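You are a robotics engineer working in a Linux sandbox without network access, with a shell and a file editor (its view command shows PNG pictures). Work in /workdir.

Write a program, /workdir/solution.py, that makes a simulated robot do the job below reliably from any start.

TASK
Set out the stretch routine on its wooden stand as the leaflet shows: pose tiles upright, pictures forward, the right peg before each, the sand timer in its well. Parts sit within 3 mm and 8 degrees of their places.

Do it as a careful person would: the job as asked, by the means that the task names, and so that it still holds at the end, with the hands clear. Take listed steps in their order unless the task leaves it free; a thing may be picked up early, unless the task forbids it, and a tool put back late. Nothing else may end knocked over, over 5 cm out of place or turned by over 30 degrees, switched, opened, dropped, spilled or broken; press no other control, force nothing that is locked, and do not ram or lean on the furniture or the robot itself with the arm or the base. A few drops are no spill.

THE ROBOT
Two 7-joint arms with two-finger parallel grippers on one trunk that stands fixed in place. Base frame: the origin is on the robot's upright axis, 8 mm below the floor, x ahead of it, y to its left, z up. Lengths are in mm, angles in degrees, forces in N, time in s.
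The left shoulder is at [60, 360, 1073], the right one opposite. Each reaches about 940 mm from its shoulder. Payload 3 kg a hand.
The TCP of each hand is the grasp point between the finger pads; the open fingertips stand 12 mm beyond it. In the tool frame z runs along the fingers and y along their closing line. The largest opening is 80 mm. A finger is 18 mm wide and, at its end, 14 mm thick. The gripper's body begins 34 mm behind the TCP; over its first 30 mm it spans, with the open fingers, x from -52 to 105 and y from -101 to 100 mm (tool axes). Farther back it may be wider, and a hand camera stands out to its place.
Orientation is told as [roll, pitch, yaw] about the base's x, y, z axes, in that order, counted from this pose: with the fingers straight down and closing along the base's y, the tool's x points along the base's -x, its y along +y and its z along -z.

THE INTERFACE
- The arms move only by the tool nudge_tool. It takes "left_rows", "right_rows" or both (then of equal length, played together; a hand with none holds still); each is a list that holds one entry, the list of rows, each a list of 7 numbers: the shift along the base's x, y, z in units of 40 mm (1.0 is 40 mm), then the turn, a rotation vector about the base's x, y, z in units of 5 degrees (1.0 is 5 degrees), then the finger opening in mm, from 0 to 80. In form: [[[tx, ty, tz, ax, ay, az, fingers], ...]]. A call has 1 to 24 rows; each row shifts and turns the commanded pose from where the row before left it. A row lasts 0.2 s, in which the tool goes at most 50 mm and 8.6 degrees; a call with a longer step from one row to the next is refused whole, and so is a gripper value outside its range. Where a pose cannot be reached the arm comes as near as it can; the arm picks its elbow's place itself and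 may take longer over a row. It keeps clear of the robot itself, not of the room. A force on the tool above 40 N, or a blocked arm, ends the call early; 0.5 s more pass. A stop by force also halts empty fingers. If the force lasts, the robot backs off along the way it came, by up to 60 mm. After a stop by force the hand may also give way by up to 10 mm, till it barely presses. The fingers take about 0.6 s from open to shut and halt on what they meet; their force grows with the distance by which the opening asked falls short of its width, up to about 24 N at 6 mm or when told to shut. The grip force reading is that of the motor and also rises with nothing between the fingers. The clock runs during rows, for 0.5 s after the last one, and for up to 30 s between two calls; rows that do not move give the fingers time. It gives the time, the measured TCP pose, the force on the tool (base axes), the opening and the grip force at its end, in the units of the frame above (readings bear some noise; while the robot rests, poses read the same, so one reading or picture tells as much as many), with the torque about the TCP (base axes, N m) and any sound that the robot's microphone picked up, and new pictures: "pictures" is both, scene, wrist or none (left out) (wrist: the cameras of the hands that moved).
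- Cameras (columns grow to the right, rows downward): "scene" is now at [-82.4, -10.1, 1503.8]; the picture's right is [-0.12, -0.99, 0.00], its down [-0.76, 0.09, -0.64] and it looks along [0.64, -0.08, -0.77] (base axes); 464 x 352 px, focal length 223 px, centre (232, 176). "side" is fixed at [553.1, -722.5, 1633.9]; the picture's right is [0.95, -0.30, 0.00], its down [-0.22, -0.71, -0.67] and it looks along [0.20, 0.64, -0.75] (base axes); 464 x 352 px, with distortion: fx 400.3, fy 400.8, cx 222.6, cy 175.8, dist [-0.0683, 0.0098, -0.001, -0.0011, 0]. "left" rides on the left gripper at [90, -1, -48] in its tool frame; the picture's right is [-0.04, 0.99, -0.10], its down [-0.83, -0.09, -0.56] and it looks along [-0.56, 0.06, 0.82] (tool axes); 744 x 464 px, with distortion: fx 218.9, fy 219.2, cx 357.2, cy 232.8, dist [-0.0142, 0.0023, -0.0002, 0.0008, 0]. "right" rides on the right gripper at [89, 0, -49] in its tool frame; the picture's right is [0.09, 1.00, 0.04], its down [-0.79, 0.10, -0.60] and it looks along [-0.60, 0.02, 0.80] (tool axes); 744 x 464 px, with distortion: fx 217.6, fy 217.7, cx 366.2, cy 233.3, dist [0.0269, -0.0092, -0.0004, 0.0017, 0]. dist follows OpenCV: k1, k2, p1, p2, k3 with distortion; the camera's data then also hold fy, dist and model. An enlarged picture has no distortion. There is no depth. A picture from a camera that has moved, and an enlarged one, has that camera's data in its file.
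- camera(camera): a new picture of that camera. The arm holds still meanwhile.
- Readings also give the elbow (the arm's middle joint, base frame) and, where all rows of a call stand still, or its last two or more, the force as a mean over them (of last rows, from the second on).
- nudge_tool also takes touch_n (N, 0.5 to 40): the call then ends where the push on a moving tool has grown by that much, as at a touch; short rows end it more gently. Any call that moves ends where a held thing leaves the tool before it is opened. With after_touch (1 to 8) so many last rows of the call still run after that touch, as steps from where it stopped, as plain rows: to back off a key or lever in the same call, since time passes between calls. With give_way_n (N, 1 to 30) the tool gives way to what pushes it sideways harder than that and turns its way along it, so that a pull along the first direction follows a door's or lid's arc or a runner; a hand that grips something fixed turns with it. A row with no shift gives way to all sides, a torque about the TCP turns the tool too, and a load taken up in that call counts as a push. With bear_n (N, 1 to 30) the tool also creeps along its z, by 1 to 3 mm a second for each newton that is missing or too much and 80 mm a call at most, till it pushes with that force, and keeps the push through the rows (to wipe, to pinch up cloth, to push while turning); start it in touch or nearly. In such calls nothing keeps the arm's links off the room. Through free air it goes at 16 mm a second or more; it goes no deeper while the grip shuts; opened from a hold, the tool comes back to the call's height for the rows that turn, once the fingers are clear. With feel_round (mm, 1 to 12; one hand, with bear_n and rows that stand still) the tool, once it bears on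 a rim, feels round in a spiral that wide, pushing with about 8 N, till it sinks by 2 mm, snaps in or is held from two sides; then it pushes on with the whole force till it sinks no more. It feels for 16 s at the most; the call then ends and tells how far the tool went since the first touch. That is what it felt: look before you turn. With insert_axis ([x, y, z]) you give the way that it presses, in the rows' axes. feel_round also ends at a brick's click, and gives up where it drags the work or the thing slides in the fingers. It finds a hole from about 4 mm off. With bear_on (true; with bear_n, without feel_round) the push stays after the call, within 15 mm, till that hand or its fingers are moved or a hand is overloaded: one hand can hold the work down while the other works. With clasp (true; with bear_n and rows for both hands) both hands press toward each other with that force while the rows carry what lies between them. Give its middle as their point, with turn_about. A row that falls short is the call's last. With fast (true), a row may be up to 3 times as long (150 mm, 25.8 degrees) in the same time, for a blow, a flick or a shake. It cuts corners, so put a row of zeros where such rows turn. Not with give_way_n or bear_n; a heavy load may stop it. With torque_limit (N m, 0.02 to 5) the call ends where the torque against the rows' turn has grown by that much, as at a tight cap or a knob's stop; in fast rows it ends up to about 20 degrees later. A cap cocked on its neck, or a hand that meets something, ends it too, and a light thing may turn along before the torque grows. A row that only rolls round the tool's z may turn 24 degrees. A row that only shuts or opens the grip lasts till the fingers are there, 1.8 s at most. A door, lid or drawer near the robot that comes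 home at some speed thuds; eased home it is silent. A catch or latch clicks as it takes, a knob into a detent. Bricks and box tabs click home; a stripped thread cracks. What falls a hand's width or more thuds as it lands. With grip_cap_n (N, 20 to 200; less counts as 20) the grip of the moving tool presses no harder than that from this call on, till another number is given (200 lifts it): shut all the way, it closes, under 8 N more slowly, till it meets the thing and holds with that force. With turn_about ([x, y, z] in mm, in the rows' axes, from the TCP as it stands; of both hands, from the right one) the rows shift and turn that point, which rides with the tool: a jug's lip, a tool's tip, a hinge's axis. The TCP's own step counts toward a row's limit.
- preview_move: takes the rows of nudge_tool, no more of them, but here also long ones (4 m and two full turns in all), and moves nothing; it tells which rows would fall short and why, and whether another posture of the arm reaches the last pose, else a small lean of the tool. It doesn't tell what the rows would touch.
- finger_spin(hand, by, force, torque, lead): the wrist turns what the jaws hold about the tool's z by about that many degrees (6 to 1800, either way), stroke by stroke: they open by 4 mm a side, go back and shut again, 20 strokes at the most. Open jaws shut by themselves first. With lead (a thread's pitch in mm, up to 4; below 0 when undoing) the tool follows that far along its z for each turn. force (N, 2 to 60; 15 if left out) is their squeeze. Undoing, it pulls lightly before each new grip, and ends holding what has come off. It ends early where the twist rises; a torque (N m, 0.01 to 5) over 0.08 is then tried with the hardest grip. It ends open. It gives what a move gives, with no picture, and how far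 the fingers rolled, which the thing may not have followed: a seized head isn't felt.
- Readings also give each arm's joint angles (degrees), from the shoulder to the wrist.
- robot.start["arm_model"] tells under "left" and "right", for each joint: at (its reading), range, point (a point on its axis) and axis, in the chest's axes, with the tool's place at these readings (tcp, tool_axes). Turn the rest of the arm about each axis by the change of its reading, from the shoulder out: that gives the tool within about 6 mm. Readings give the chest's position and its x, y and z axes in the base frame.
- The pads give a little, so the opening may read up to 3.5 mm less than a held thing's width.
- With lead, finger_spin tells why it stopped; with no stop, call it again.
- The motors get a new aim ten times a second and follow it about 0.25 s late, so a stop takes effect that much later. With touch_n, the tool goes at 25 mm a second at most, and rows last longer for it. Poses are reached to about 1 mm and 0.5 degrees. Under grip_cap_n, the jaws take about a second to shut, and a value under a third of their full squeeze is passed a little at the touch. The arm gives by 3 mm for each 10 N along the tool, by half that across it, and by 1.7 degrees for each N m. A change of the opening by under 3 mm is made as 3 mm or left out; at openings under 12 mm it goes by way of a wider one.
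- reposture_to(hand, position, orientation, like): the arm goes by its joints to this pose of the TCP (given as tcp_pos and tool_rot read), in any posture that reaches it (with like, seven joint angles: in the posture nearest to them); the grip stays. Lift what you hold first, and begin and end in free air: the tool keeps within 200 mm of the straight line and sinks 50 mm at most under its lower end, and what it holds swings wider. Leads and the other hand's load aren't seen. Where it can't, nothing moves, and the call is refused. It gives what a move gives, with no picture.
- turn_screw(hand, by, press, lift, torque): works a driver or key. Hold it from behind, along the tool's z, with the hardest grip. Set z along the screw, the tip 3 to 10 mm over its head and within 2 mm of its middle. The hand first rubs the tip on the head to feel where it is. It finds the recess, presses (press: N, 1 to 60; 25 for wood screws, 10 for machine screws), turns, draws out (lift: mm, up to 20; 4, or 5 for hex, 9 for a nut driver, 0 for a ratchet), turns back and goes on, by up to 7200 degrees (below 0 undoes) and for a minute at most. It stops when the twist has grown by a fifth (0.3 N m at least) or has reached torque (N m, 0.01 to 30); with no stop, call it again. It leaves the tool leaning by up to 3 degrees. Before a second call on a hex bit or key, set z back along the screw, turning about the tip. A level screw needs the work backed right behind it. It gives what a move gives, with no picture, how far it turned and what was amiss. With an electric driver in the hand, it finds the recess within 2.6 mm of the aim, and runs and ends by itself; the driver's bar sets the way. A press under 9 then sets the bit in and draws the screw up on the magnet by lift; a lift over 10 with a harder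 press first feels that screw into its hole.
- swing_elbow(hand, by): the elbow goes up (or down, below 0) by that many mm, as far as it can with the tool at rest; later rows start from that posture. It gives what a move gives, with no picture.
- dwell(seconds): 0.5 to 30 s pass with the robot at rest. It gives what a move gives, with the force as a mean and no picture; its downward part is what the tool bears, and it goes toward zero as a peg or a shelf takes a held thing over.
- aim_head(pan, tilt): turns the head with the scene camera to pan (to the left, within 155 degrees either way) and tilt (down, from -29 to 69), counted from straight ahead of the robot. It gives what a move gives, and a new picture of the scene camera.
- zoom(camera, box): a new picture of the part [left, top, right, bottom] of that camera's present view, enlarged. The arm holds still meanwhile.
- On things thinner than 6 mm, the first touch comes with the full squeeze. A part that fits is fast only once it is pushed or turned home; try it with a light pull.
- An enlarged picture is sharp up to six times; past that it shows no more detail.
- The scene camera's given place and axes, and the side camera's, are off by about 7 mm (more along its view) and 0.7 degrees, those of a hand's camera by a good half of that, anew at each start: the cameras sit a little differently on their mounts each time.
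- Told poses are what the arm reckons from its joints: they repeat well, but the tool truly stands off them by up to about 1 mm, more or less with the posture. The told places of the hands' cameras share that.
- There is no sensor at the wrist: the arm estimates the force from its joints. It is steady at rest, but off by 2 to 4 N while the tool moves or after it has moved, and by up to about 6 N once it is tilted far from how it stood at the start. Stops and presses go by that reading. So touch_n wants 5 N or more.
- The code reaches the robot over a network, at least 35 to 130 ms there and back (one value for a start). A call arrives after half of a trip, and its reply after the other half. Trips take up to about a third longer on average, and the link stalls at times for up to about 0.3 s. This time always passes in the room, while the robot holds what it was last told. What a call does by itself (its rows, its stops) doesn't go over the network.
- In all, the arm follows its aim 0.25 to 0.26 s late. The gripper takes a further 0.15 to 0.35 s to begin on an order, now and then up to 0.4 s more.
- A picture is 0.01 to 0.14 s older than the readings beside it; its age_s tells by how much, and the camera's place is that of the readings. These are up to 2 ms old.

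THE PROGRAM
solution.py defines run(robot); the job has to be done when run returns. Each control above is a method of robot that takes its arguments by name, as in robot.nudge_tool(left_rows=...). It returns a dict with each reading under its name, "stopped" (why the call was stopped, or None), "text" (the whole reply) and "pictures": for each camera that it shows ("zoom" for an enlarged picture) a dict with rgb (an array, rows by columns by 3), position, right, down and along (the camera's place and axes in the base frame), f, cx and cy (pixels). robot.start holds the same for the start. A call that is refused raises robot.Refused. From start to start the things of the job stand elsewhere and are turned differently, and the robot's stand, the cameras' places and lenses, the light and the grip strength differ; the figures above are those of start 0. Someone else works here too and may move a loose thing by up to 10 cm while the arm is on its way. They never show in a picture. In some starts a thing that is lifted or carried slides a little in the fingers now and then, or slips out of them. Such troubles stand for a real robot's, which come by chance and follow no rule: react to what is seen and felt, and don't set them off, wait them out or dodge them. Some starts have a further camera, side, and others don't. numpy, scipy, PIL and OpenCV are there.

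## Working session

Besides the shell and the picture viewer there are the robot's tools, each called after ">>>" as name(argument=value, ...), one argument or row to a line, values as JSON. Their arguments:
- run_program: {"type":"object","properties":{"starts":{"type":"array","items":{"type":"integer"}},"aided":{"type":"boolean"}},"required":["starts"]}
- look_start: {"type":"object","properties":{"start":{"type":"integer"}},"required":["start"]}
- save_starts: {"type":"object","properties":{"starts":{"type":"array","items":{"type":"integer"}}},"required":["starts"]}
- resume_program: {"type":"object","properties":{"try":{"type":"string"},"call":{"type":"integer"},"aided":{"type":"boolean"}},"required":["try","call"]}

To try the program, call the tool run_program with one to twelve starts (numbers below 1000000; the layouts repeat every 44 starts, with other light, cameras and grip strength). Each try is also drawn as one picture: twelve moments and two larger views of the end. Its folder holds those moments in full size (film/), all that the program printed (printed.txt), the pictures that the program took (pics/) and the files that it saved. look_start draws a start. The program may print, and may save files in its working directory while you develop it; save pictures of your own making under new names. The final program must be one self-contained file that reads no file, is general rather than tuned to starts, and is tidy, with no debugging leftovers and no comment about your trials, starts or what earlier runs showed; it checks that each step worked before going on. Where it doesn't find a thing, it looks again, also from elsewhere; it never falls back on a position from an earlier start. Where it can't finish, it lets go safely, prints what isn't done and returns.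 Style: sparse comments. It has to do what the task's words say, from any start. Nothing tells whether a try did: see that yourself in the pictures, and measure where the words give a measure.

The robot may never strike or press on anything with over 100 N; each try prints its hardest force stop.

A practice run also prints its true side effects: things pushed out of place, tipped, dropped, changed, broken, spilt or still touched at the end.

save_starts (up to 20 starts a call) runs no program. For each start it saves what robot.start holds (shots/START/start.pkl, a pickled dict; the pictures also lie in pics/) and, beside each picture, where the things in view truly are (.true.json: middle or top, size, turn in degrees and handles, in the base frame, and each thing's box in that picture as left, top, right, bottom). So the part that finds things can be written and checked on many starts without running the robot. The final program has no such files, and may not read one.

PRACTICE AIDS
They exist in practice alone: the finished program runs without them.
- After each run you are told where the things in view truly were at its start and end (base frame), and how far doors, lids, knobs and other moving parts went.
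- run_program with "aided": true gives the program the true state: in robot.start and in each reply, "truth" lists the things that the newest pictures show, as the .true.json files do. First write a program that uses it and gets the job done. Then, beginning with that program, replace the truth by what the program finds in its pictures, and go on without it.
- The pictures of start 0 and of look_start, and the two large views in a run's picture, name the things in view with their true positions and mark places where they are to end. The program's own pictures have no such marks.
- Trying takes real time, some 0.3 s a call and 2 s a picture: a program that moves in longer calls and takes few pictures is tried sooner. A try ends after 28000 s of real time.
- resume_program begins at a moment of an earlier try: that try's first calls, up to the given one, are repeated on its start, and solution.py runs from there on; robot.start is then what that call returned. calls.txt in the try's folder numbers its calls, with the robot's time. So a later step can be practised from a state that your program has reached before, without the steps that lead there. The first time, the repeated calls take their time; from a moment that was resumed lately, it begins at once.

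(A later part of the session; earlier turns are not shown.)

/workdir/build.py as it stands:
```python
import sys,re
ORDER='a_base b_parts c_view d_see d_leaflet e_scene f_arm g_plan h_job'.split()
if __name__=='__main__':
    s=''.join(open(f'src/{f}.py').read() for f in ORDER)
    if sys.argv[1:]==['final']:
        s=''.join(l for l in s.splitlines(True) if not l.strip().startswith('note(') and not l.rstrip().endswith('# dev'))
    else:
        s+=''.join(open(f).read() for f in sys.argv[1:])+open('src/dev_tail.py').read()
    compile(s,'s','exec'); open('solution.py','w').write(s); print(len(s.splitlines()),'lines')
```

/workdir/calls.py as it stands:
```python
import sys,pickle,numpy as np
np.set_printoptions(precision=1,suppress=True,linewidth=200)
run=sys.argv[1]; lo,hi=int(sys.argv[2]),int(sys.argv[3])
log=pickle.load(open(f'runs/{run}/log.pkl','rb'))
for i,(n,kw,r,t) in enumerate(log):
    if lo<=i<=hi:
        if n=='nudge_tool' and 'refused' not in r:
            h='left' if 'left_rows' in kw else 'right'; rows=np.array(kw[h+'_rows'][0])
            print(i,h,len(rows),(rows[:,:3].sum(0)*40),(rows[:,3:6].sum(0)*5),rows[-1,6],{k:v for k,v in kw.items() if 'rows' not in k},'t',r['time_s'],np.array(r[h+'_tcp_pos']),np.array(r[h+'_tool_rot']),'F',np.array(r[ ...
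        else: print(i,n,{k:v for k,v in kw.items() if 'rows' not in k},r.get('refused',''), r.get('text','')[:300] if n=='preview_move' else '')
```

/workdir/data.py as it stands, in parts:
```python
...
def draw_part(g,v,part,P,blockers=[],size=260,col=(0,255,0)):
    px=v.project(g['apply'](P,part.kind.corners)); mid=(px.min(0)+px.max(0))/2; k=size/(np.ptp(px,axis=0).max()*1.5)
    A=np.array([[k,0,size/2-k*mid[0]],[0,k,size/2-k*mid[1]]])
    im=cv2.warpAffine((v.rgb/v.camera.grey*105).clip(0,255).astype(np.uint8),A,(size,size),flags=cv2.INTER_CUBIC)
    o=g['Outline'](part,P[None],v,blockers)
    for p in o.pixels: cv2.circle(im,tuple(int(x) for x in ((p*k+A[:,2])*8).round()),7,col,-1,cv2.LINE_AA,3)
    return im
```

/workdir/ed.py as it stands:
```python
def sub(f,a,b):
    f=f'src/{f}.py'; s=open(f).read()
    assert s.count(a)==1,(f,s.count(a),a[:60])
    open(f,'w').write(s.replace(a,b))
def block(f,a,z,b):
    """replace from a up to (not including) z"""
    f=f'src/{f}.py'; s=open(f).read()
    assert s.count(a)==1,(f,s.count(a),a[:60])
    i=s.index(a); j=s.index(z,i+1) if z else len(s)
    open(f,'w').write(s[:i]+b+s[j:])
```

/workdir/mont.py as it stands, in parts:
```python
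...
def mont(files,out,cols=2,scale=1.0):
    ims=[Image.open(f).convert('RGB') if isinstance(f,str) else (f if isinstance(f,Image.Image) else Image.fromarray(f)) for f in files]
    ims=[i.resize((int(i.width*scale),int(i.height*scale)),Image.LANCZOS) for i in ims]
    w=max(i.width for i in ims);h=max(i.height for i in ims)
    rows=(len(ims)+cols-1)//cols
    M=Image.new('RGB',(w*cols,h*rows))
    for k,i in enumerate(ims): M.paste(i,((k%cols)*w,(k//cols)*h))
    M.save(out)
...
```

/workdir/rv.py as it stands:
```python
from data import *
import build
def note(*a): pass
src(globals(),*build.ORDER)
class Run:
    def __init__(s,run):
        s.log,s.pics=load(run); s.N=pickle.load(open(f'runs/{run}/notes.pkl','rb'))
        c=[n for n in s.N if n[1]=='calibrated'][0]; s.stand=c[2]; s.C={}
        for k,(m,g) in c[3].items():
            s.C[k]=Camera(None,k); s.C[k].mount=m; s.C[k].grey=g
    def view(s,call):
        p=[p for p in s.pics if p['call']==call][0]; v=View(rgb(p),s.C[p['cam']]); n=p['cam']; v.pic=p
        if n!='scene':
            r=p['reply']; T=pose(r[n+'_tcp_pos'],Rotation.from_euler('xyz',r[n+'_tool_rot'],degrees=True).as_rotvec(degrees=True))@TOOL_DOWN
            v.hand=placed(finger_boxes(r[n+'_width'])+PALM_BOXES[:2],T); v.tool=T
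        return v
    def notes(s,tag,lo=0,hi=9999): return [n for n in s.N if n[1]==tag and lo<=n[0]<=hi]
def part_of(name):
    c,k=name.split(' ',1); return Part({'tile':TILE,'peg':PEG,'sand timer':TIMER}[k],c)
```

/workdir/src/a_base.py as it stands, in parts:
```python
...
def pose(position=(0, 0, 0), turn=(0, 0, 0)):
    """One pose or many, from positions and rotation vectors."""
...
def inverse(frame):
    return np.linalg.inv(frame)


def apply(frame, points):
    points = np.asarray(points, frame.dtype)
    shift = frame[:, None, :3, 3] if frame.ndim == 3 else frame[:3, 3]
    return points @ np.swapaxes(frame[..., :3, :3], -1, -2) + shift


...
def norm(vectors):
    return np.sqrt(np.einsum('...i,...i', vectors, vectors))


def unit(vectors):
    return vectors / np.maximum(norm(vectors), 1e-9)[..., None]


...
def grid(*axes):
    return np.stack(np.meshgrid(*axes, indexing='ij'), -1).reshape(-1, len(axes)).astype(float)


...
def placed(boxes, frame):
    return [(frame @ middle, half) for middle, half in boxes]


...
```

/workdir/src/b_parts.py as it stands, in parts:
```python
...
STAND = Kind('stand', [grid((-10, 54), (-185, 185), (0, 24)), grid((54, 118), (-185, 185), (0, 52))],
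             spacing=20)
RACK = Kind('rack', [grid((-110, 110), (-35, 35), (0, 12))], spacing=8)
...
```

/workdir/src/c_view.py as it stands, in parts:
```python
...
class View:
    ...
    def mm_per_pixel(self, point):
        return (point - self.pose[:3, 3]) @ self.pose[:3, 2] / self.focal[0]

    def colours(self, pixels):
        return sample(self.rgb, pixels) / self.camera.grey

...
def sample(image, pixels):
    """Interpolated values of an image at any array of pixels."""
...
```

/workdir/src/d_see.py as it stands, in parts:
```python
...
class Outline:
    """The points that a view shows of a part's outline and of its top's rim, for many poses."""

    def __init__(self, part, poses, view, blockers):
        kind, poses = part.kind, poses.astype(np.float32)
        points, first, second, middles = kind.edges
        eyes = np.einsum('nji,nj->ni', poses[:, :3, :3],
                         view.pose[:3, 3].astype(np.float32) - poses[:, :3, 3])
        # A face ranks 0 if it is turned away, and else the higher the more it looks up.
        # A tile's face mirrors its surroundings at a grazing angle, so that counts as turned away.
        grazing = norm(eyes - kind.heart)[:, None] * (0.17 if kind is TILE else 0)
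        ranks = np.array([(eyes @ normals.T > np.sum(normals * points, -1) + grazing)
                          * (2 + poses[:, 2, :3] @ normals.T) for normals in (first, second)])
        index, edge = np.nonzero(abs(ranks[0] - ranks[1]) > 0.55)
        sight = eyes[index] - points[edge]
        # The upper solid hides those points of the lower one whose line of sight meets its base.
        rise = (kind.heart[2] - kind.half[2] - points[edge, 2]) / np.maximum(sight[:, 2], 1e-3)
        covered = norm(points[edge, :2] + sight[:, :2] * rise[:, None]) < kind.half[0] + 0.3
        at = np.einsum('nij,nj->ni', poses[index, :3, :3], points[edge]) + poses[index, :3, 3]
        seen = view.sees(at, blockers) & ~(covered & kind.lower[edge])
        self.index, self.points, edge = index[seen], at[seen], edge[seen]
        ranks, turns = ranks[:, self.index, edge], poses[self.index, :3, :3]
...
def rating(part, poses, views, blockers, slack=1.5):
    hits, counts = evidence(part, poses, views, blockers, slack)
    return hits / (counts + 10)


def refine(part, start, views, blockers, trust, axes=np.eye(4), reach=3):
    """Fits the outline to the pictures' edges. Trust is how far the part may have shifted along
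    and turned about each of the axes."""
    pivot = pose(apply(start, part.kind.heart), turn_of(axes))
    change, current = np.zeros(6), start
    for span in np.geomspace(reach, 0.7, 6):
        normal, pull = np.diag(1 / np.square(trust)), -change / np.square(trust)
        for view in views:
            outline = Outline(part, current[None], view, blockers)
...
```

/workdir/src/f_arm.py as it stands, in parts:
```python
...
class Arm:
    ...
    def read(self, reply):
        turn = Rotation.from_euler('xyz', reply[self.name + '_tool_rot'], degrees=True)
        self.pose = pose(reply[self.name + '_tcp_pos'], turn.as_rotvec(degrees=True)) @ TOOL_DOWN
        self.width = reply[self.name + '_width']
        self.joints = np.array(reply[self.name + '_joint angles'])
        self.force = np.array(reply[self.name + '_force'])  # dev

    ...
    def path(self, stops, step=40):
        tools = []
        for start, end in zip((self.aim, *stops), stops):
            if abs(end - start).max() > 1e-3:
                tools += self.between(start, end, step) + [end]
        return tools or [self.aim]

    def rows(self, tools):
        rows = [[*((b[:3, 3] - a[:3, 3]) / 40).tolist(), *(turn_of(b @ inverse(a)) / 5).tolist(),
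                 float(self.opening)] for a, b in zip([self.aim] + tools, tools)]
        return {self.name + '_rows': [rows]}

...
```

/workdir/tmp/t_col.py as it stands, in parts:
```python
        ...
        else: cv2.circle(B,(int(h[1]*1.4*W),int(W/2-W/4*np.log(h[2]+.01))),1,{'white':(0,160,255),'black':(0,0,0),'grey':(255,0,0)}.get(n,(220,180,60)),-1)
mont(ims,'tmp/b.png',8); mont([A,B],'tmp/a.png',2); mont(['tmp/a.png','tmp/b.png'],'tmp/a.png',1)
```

View /workdir/runs/012_start4/film.png

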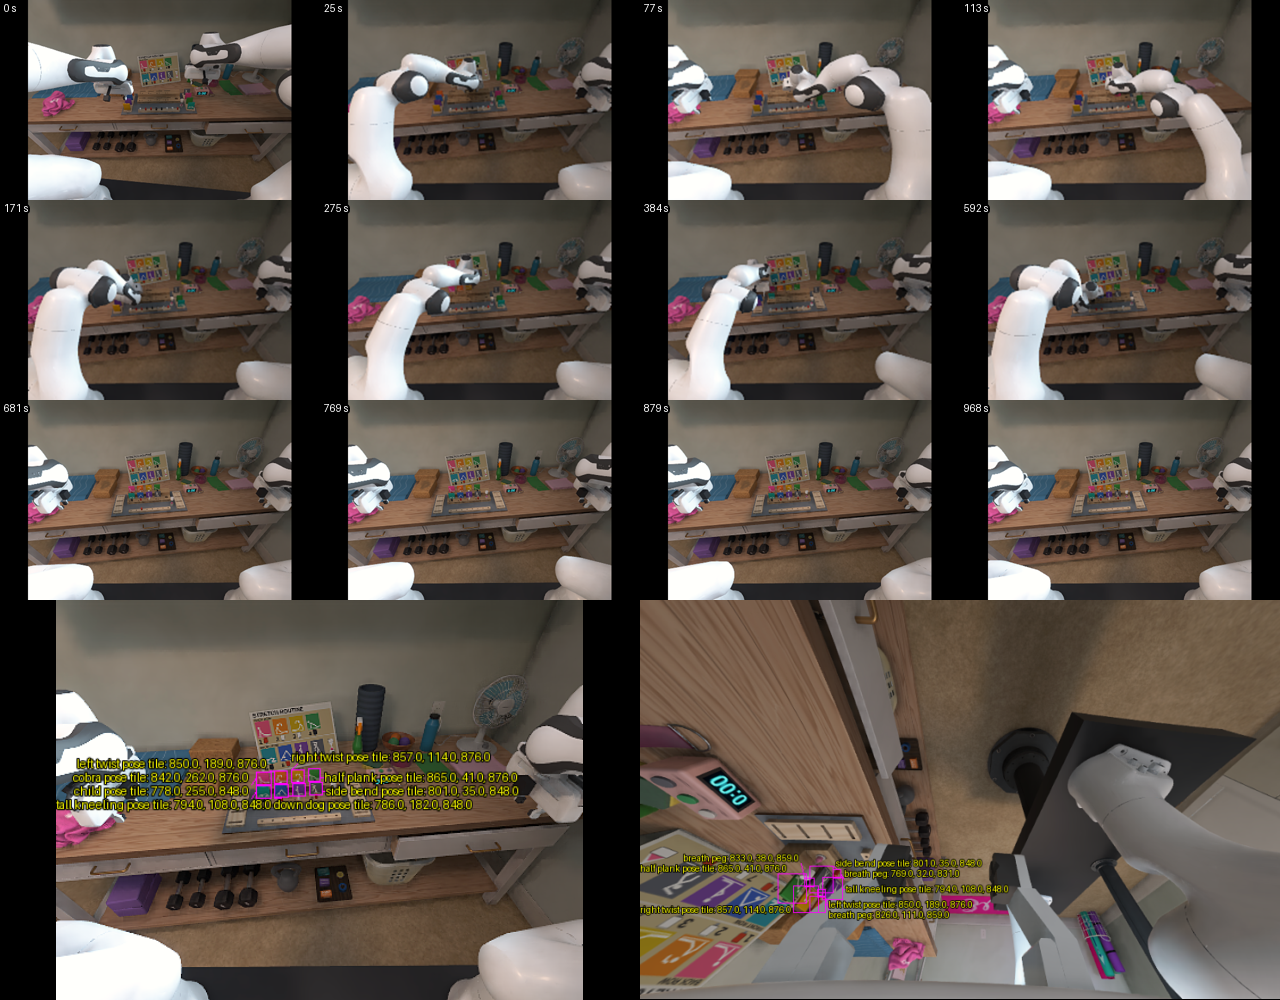

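```bash
cd /workdir && cat > tmp/t5.py <<'E'
import sys; sys.path.insert(0,'.')
from rv import *
ims=[]
R=Run('012_start2')
seen={}
for l in R.log:
    for t in l[2].get('truth',[]):
        if 'tile' not in t['name'] and 'breath peg'!=t['name']: seen[t['name']]=t
for t in seen.values(): print(t)
for n in R.notes('reference',240)+R.notes('hold',240):
    v=R.view(n[0]); ims.append(draw_part(globals(),v,part_of(n[2]),n[3],size=300)); print(n[0],n[1],n[2],n[4:] if n[1]=='hold' else '')
for n in R.notes('reference',106,125)+R.notes('hold',106,121):
    v=R.view(n[0]); ims.append(draw_part(globals(),v,part_of(n[2]),n[3],size=300)); print(n[0],n[1],n[2],n[4:] if n[1]=='hold' else '')
for run,cs in (('012_start9',(242,282,390)),('012_start4',(430,492))):
    R=Run(run)
    for c in cs:
        n=R.notes('there',c,c)[0]; m=R.notes('move',0,c-1)[-1]; print(n)
        ims.append(draw_part(globals(),R.view(c),part_of(n[2]),m[8],size=300))
mont(ims,'tmp/a.png',5)
E
python tmp/t5.py
```

```text
{'name': 'sand timer', 'centre': [710.0, -150.0, 846.0], 'size': [26.0, 26.0, 80.0], 'yaw': -108.0, 'tilt': 0, 'foot_top_z': [806.0, 886.0]}
{'name': 'wooden stand', 'centre': [792.0, -4.0, 832.0], 'size': [370.0, 128.0, 52.0], 'yaw': -86.0, 'tilt': 0, 'foot_top_z': [806.0, 858.0]}
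{'name': 'routine work board', 'centre': [737.0, -8.0, 810.0], 'size': [600.0, 270.0, 27.0], 'yaw': -86.0, 'tilt': 0, 'foot_top_z': [797.0, 824.0]}
254 reference red peg 
274 reference white peg 
258 hold red peg (array([-0.63, -0.11,  0.76]), np.float64(0.47049149694831804), np.float64(0.5741648573429031))
261 hold red peg (array([-0.2 ,  0.6 ,  0.45]), np.float64(0.46406521377767773), np.float64(0.5285356261468163))
278 hold white peg (array([-5.49,  0.27, -9.98]), np.float64(0.08432673677133082), np.float64(0.38543555590505696))
281 hold white peg (array([-1.32, -0.11,  0.64]), np.float64(0.039274657146905), np.float64(0.1076365590447199))
115 reference yellow tile 
120 hold yellow tile (array([-1.12,  0.1 ,  4.07]), np.float64(0.416873662856904), np.float64(0.6591750997807162))
(242, 'there', 'white peg', np.float64(2.411719097972158), np.float64(26.10410636663437))
(282, 'there', 'white peg', np.float64(2.0506093353735677), np.float64(26.10410636663437))
(390, 'there', 'white peg', np.float64(5.584857770255249), np.float64(26.10410636663437))
(430, 'there', 'white peg', np.float64(2.556339606190189), np.float64(26.10410636663437))
(492, 'there', 'white sand timer', np.float64(9.10884234368443), np.float64(31.504106611013412))
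```

View /workdir/tmp/a.png

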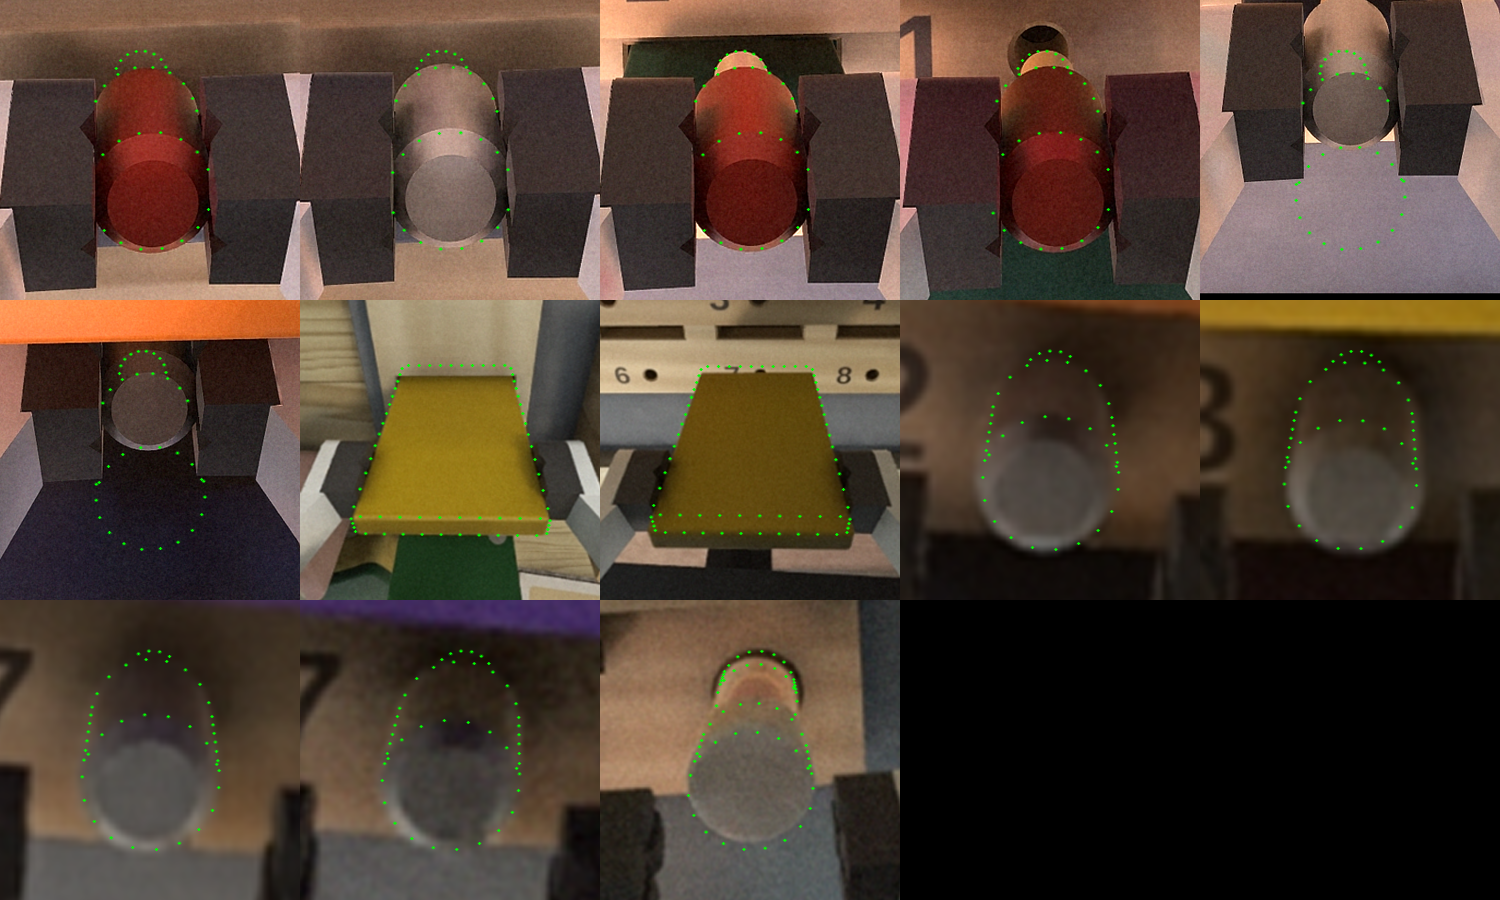

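```bash
cd /workdir && python - <<'E'
from ed import *
sub('d_see','def __init__(self, part, poses, view, blockers):','def __init__(self, part, poses, view, blockers, crease=0.55):')
sub('d_see','ranks[1]) > 0.55)','ranks[1]) > crease)')
sub('d_see','def refine(part','''def edge_evidence(part, poses, view, blockers):
    """Like evidence, but for edges of any colour, as the hand's shadow changes the colours."""
    outline = Outline(part, poses, view, blockers, crease=0.2)
    blur = max(0.3 / view.mm_per_pixel(apply(poses[0], part.kind.heart)), 0.8)
    smooth = np.log(cv2.GaussianBlur(view.rgb, (0, 0), blur) + 10)
    step = blur * unit(outline.per_mm)

    def change(at, by):
        return norm(sample(smooth, outline.pixels + at + by) - sample(smooth, outline.pixels + at - by)) ** 2
    beside = np.minimum(change(3 * step, step), change(-3 * step, step))
    fit = change(0, step)
    fit /= fit + 6 * change(0, step[:, ::-1] * (1, -1)) + 2 * beside + 0.003
    return np.bincount(outline.index, fit, len(poses)), np.bincount(outline.index, minlength=len(poses))


def refine(part''')
E
cat > tmp/t6.py <<'E'
import sys; sys.path.insert(0,'.')
from rv import *
import matplotlib; matplotlib.use('Agg'); import matplotlib.pyplot as plt
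zs=np.arange(-14,14.1,.25); rows={}
for run in sys.argv[1:]:
  R=Run(run); blockers=placed(STAND.boxes,R.stand)
  for n in R.N:
    if n[1]=='reference': v=R.view(n[0]); A=inverse(v.tool)@n[4]; K=inverse(v.tool)@n[3]
    if n[1] in('hold','reference'):
        v=R.view(n[0]); p=part_of(n[2])
        if n[1]=='reference':
            near=grid(*[np.arange(-2,2.1,.4)]*3)
            h,c=edge_evidence(p,pose(near)@v.tool@K,v,blockers); sc=h/c-0.01*norm(near)**2
            A=inverse(v.tool)@pose(near[sc.argmax()])@v.tool@K
            continue
        h,c=edge_evidence(p,pose(grid([0],[0],zs))@v.tool@A,v,blockers)
        rows.setdefault(p.kind.name,[]).append(h/c)
f,ax=plt.subplots(3,2,figsize=(15,10))
for a,(k,r) in zip(ax,rows.items()):
    a[0].plot(zs,np.array(r).T,lw=.6); a[0].set_title(k); r=np.array(r); a[1].plot(zs,(r-r[:,abs(zs)<.8].max(1,keepdims=True)).T,lw=.6); a[1].grid()
plt.tight_layout(); plt.savefig('tmp/a.png',dpi=80)
E
python tmp/t6.py 012_start2 012_start4 012_start9
```

```text
Traceback (most recent call last):
  File "/workdir/tmp/t6.py", line 3, in <module>
    import matplotlib; matplotlib.use('Agg'); import matplotlib.pyplot as plt
    ^^^^^^^^^^^^^^^^^
ModuleNotFoundError: No module named 'matplotlib'
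```

```bash
cd /workdir && cat >> rv.py <<'E'
def plot(x,Y,lo,hi,w=700,h=300,title=''):
    im=np.full((h,w,3),255,np.uint8); rng=np.random.default_rng(0)
    X=lambda a:(np.asarray(a)-x[0])/(x[-1]-x[0])*(w-1); Yy=lambda a:(hi-np.asarray(a))/(hi-lo)*(h-1)
    for g in np.arange(np.ceil(lo*10),hi*10)/10: cv2.line(im,(0,int(Yy(g))),(w,int(Yy(g))),(220,220,220)); cv2.putText(im,'%.1f'%g,(0,int(Yy(g))),0,.35,(0,0,0))
    for y in Y: cv2.polylines(im,[np.int32(np.c_[X(x),Yy(np.nan_to_num(y))]*8)],False,tuple(int(c) for c in rng.integers(0,200,3)),1,cv2.LINE_AA,3)
    cv2.putText(im,title,(40,15),0,.5,(0,0,0)); return im
E
python - <<'E'
s=open('tmp/t6.py').read()
s=s.replace("import matplotlib; matplotlib.use('Agg'); import matplotlib.pyplot as plt\n","")
s=s[:s.index('f,ax=')]+'''ims=[]
for k,r in rows.items():
    r=np.array(r); ims+=[plot(zs,r,0,.9,title=k),plot(zs,r-r[:,abs(zs)<.8].max(1,keepdims=True),-.6,.2)]
mont(ims,'tmp/a.png',2)
'''
open('tmp/t6.py','w').write(s)
E
python tmp/t6.py 012_start2 012_start4 012_start9
```

```text
(no output)
```

View /workdir/tmp/a.png

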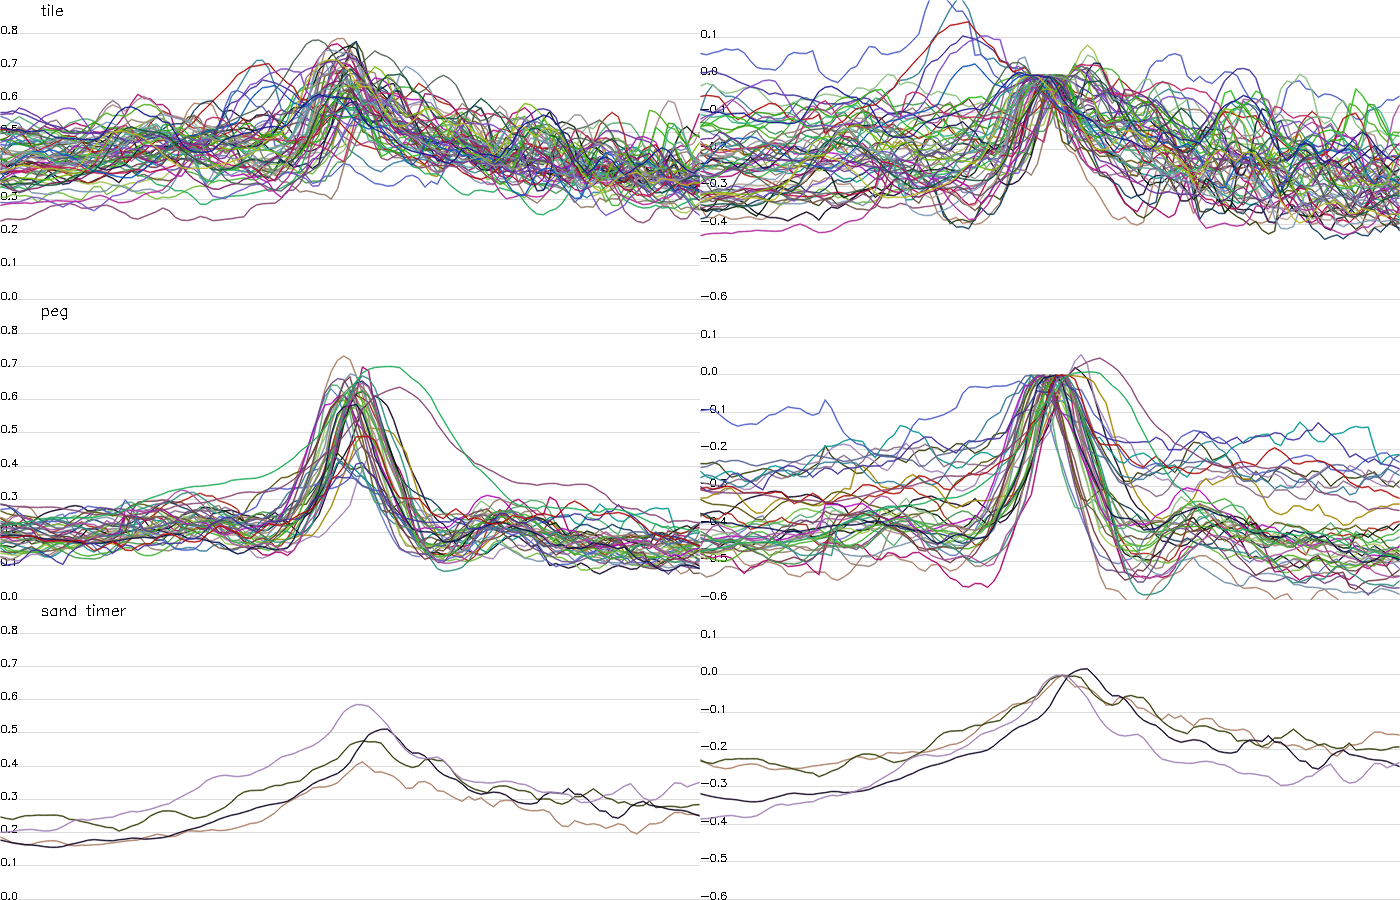

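```bash
cd /workdir && cat > tmp/t7.py <<'E'
import sys; sys.path.insert(0,'.')
from rv import *
zs=np.arange(-14,14.1,.25); ims=[]
for run in sys.argv[1:]:
  R=Run(run); blockers=placed(STAND.boxes,R.stand)+[b for y in(252,-252) for b in placed(RACK.boxes,R.stand@pose((0,y,0)))]
  for n in R.N:
    if n[1]=='reference': v=R.view(n[0]); A0=inverse(v.tool)@n[4]; K=inverse(v.tool)@n[3]
    if n[1] in('hold','reference') and 'tile' in n[2]:
        v=R.view(n[0]); p=part_of(n[2])
        if n[1]=='reference':
            near=grid(*[np.arange(-2,2.1,.4)]*3)
            h,c=edge_evidence(p,pose(near)@v.tool@K,v,blockers); sc=h/c-0.01*norm(near)**2
            A=inverse(v.tool)@pose(near[sc.argmax()])@v.tool@K; v0=v
            print('\n',n[0],n[2],near[sc.argmax()],n[4][:3,3]-n[3][:3,3],'%.2f'%sc.max(),end=' ')
            continue
        h,c=edge_evidence(p,pose(grid([0],[0],zs))@v.tool@A,v,blockers); z=zs[(h/c).argmax()]
        h,c=edge_evidence(p,pose(grid([0],[0],zs))@v.tool@A0,v,blockers)
        print(z,zs[(h/c).argmax()],end=' | ')
        if abs(z)>2 and len(ims)<12: ims+=[draw_part(globals(),x,p,x.tool@A,blockers,size=370) for x in (v0,v)]
mont(ims,'tmp/a.png',4)
E
python tmp/t7.py 012_start2 012_start4 012_start9
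```

```text
 58 pink tile [-0.8 -0.4 -1.2] [-0.48 -0.32 -1.01] 0.60 -0.25 -0.25 | 0.25 0.25 | 
 77 orange tile [-0.8  0.4 -0.8] [-0.57  0.15 -0.83] 0.60 0.25 0.25 | -0.25 -0.25 | 
 96 orange tile [-0.  -0.4 -1.2] [-0.28 -0.06 -1.41] 0.61 0.25 0.0 | 0.75 0.75 | 
 115 yellow tile [ 0.8 -0.4 -0.8] [ 1.59  0.15 -0.56] 0.69 0.5 -0.25 | 0.25 -0.25 | 
 137 yellow tile [-0.8  0.4 -1.6] [-0.88 -0.06 -1.84] 0.63 -0.75 -0.75 | -0.5 -0.25 | 
 157 green tile [-0.4  0.4 -0.8] [-0.23  0.22 -0.96] 0.62 0.25 3.0 | -0.5 -0.25 | 
 177 teal tile [-0.4 -0.  -0.8] [-0.62 -0.26 -0.93] 0.61 0.25 0.25 | 0.0 -0.25 | 
 194 blue tile [-0.   0.4 -0.8] [-0.15  0.09 -1.44] 0.66 0.0 0.5 | -0.75 -0.25 | 
 211 purple tile [-0.8 -0.4 -2. ] [ 0.38 -0.3  -1.12] 0.54 -0.5 0.25 | -1.0 0.0 | 
 230 grey tile [ 1.2 -0.  -2. ] [ 0.84 -0.11 -1.38] 0.61 1.5 1.25 | 1.5 1.5 | 
 60 pink tile [-0.8  0.4 -0.8] [-0.71  0.23 -1.24] 0.52 0.0 0.5 | -1.0 -0.5 | 
 79 pink tile [-0.8 -0.  -1.2] [-1.21 -0.03 -1.57] 0.51 -1.0 -1.0 | -0.75 -0.75 | 
 100 pink tile [-0.   0.8 -2. ] [-0.04  0.67 -1.16] 0.58 1.25 0.5 | 1.0 0.25 | 
 120 orange tile [-0.  -0.4 -0.8] [-0.03  0.71 -0.17] 0.61 0.25 0.0 | 0.0 -0.25 | 
 138 orange tile [-0.4  0.4 -0.4] [ 1.15  0.06 -0.75] 0.66 1.25 0.0 | 1.0 0.25 | 
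 159 yellow tile [ 0.8 -0.4 -1.2] [ 1.11 -0.07 -1.24] 0.67 0.0 2.5 | 0.5 0.25 | 
 178 green tile [ 0.4  0.8 -1.2] [ 0.79  0.24 -0.98] 0.62 1.75 -0.5 | 0.5 -1.0 | 
 197 green tile [-1.2  0.8  0.8] [-0.36  0.06 -1.55] 0.55 -3.5 0.25 | -3.25 -1.0 | 
 215 teal tile [-0.4 -0.  -0.8] [-1.06  0.19 -1.43] 0.58 0.25 0.0 | 0.25 0.0 | 
 233 blue tile [ 1.2 -0.8 -1.2] [ 0.89  0.08 -0.93] 0.65 0.0 -0.5 | 0.75 -0.75 | 
 253 purple tile [ 0.8 -0.8 -0.8] [ 1.08 -0.22 -1.04] 0.64 1.5 0.5 | -0.75 0.0 | 
 274 grey tile [-0.4  0.4 -0.8] [-0.36  0.06 -1.37] 0.55 -0.75 -0.25 | -1.25 -1.0 | 
 60 pink tile [-0.8  0.4 -0.8] [-1.03  0.3  -1.07] 0.68 -0.5 -0.25 | 0.0 0.0 | 
 78 orange tile [-0.8 -0.4 -1.2] [-0.99  0.07 -1.88] 0.59 -0.5 0.25 | -0.75 0.0 | 
 97 yellow tile [-0.   0.4 -1.2] [-0.48 -0.07 -1.89] 0.53 0.25 0.5 | 0.5 -0.25 | 
 115 green tile [-1.2  0.4 -1.6] [-0.51  0.15 -1.31] 0.59 -0.75 -0.5 | -0.25 0.75 | 
 132 teal tile [-1.2 -0.  -2. ] [-0.6   0.2  -1.19] 0.61 -0.5 0.75 | 0.0 -0.25 | 
 153 blue tile [-0.8  0.8 -2. ] [-0.4   0.34 -1.85] 0.58 -1.25 -0.75 | 0.0 0.25 | 
 172 purple tile [ 0.4 -0.4 -1.2] [-0.33  0.07 -1.8 ] 0.58 0.0 1.5 | 0.0 -0.5 | 
 190 grey tile [-0.4  0.4 -0.8] [-1.09 -0.01 -1.44] 0.69 -0.75 -0.75 | -1.25 -0.25 | 
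```

View /workdir/tmp/a.png

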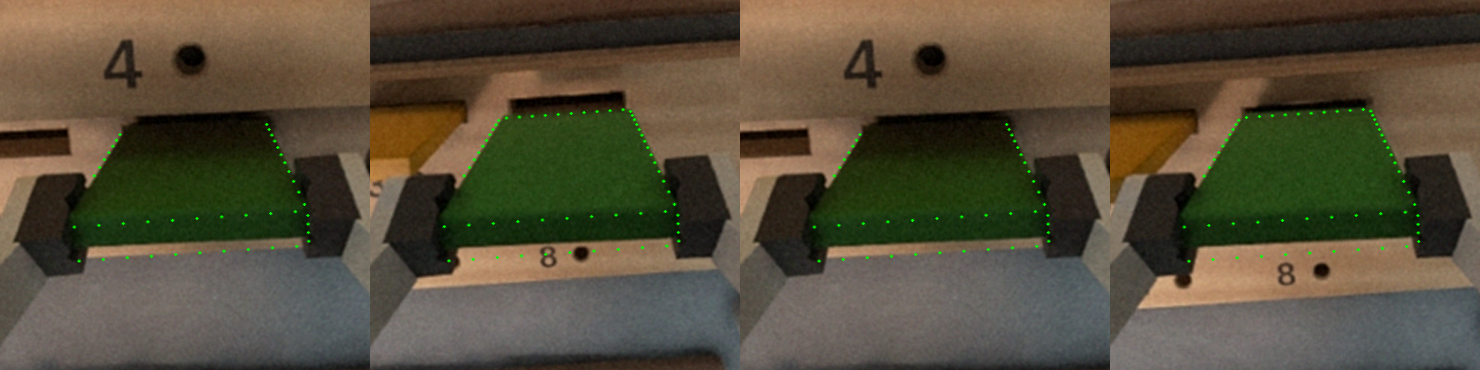

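```bash
cd /workdir && cat > tmp/t8.py <<'E'
import sys; sys.path.insert(0,'.')
from rv import *
ims=[]
for run,c in (('012_start9',495),('012_start4',509)):
    R=Run(run); S=R.notes('survey',c,c)[-1][2]; D=dict(S); st=D['wood stand']; P=D['white sand timer']
    print(inverse(st)@P, [n[2:] for n in R.N if n[0]==c and n[1] in('try','search','round') and 'timer' in n[2]])
    B=[b for n,Q in S if Q is not None and ('peg' in n or 'tile' in n) for b in placed(part_of(n).kind.boxes,Q)]+placed(STAND.boxes,st)
    V=[R.view(p['call']) for p in R.pics if c-19<p['call']<=c and (p['cam']!='scene' or p['zoom'])][-8:]
    p=part_of('white sand timer'); zs=np.arange(0,14,.5)
    poses=st@pose(grid([22],[-152],zs))
    print(rating(p,poses,V,B)); E=sum(np.array(edge_evidence(p,poses,v,B)) for v in V); print(E[0]/E[1])
    for v in V: ims.append(draw_part(globals(),v,p,st@pose((22,-152,4)),B,size=190))
mont(ims,'tmp/a.png',8)
for run in ('012_start9','012_start4'):
    R=Run(run); ims2=ims2 if run[-1]=='4' else []
    for n in R.notes('reference')+R.notes('hold')+R.notes('seen'):
        if 'timer' in n[2] and n[0]<495: ims2.append(draw_part(globals(),R.view(n[0]),part_of(n[2]),n[3],size=380))
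mont(ims2,'tmp/b.png',4)
E
python tmp/t8.py; python calls.py 012_start9 425 429
```

```text
[[  -0.88    0.47   -0.     21.9 ]
 [  -0.47   -0.88    0.   -151.14]
 [   0.      0.      1.     10.  ]
 [   0.      0.      0.      1.  ]] [('white sand timer', np.float64(0.5624146782433789)), ('white sand timer', array([ 0.76, -0.18,  0.68, -0.18]))]
[0.3  0.31 0.32 0.33 0.35 0.32 0.32 0.34 0.37 0.4  0.45 0.5  0.56 0.61 0.63 0.63 0.63 0.62 0.6  0.58 0.55 0.5  0.45 0.4  0.34 0.3  0.28 0.26]
[0.22 0.22 0.23 0.23 0.24 0.28 0.3  0.33 0.36 0.4  0.43 0.47 0.52 0.56 0.6  0.62 0.61 0.6  0.57 0.54 0.5  0.46 0.43 0.4  0.36 0.34 0.31 0.3 ]
[[   0.06    1.     -0.08   27.43]
 [  -0.45    0.1     0.89 -213.52]
 [   0.89   -0.02    0.45   48.23]
 [   0.      0.      0.      1.  ]] [('white sand timer', np.float64(0.48465492902018925)), ('white sand timer', np.float64(0.48314161800060174)), ('white sand timer', np.float64(0.48314161800060174)), ('white sand timer', False, np.float64(0.25107271897868344)), ('white sand timer', True, np.float64(0.4979522104165373)), ('white sand timer', array([-0.19, -0.27, -0.27, -0.27]))]
[0.28 0.29 0.29 0.3  0.32 0.3  0.3  0.33 0.36 0.4  0.43 0.47 0.52 0.56 0.58 0.58 0.57 0.55 0.53 0.5  0.48 0.45 0.39 0.36 0.33 0.29 0.27 0.25]
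[0.2  0.21 0.2  0.2  0.21 0.26 0.28 0.3  0.33 0.37 0.41 0.45 0.49 0.53 0.56 0.58 0.58 0.58 0.56 0.54 0.51 0.47 0.42 0.38 0.35 0.32 0.3  0.29]
425 left 4 [-0.   0.1  0. ] [-0.   0.1  0. ] 15.0 {} t 641.4 [ 657.8 -139.3  915.9] [  0.   29.8 175.8] F [ 1.1 -1.8  2.9] w 25.5  
426 left 8 [ -0.   0. -22.] [-0.  -0.1  0. ] 15.0 {'touch_n': 12} t 643.6 [ 658.2 -139.3  893.9] [  0.   29.9 175.8] F [ 0.5 -2.4  5.2] w 25.5  
427 left 2 [0. 0. 0.] [ 0.  0. -0.] 31.0 {} t 645.0 [ 658.2 -139.4  893.9] [  0.   29.9 175.8] F [ 0.6 -2.4  4.8] w 30.5  
428 left 6 [ 0.  0. 30.] [0. 0. 0.] 31.0 {} t 646.9 [ 657.7 -138.8  923.7] [  0.   29.9 175.8] F [ 1.9 -1.9  0.8] w 30.5  
429 camera {'camera': 'left'}  
```

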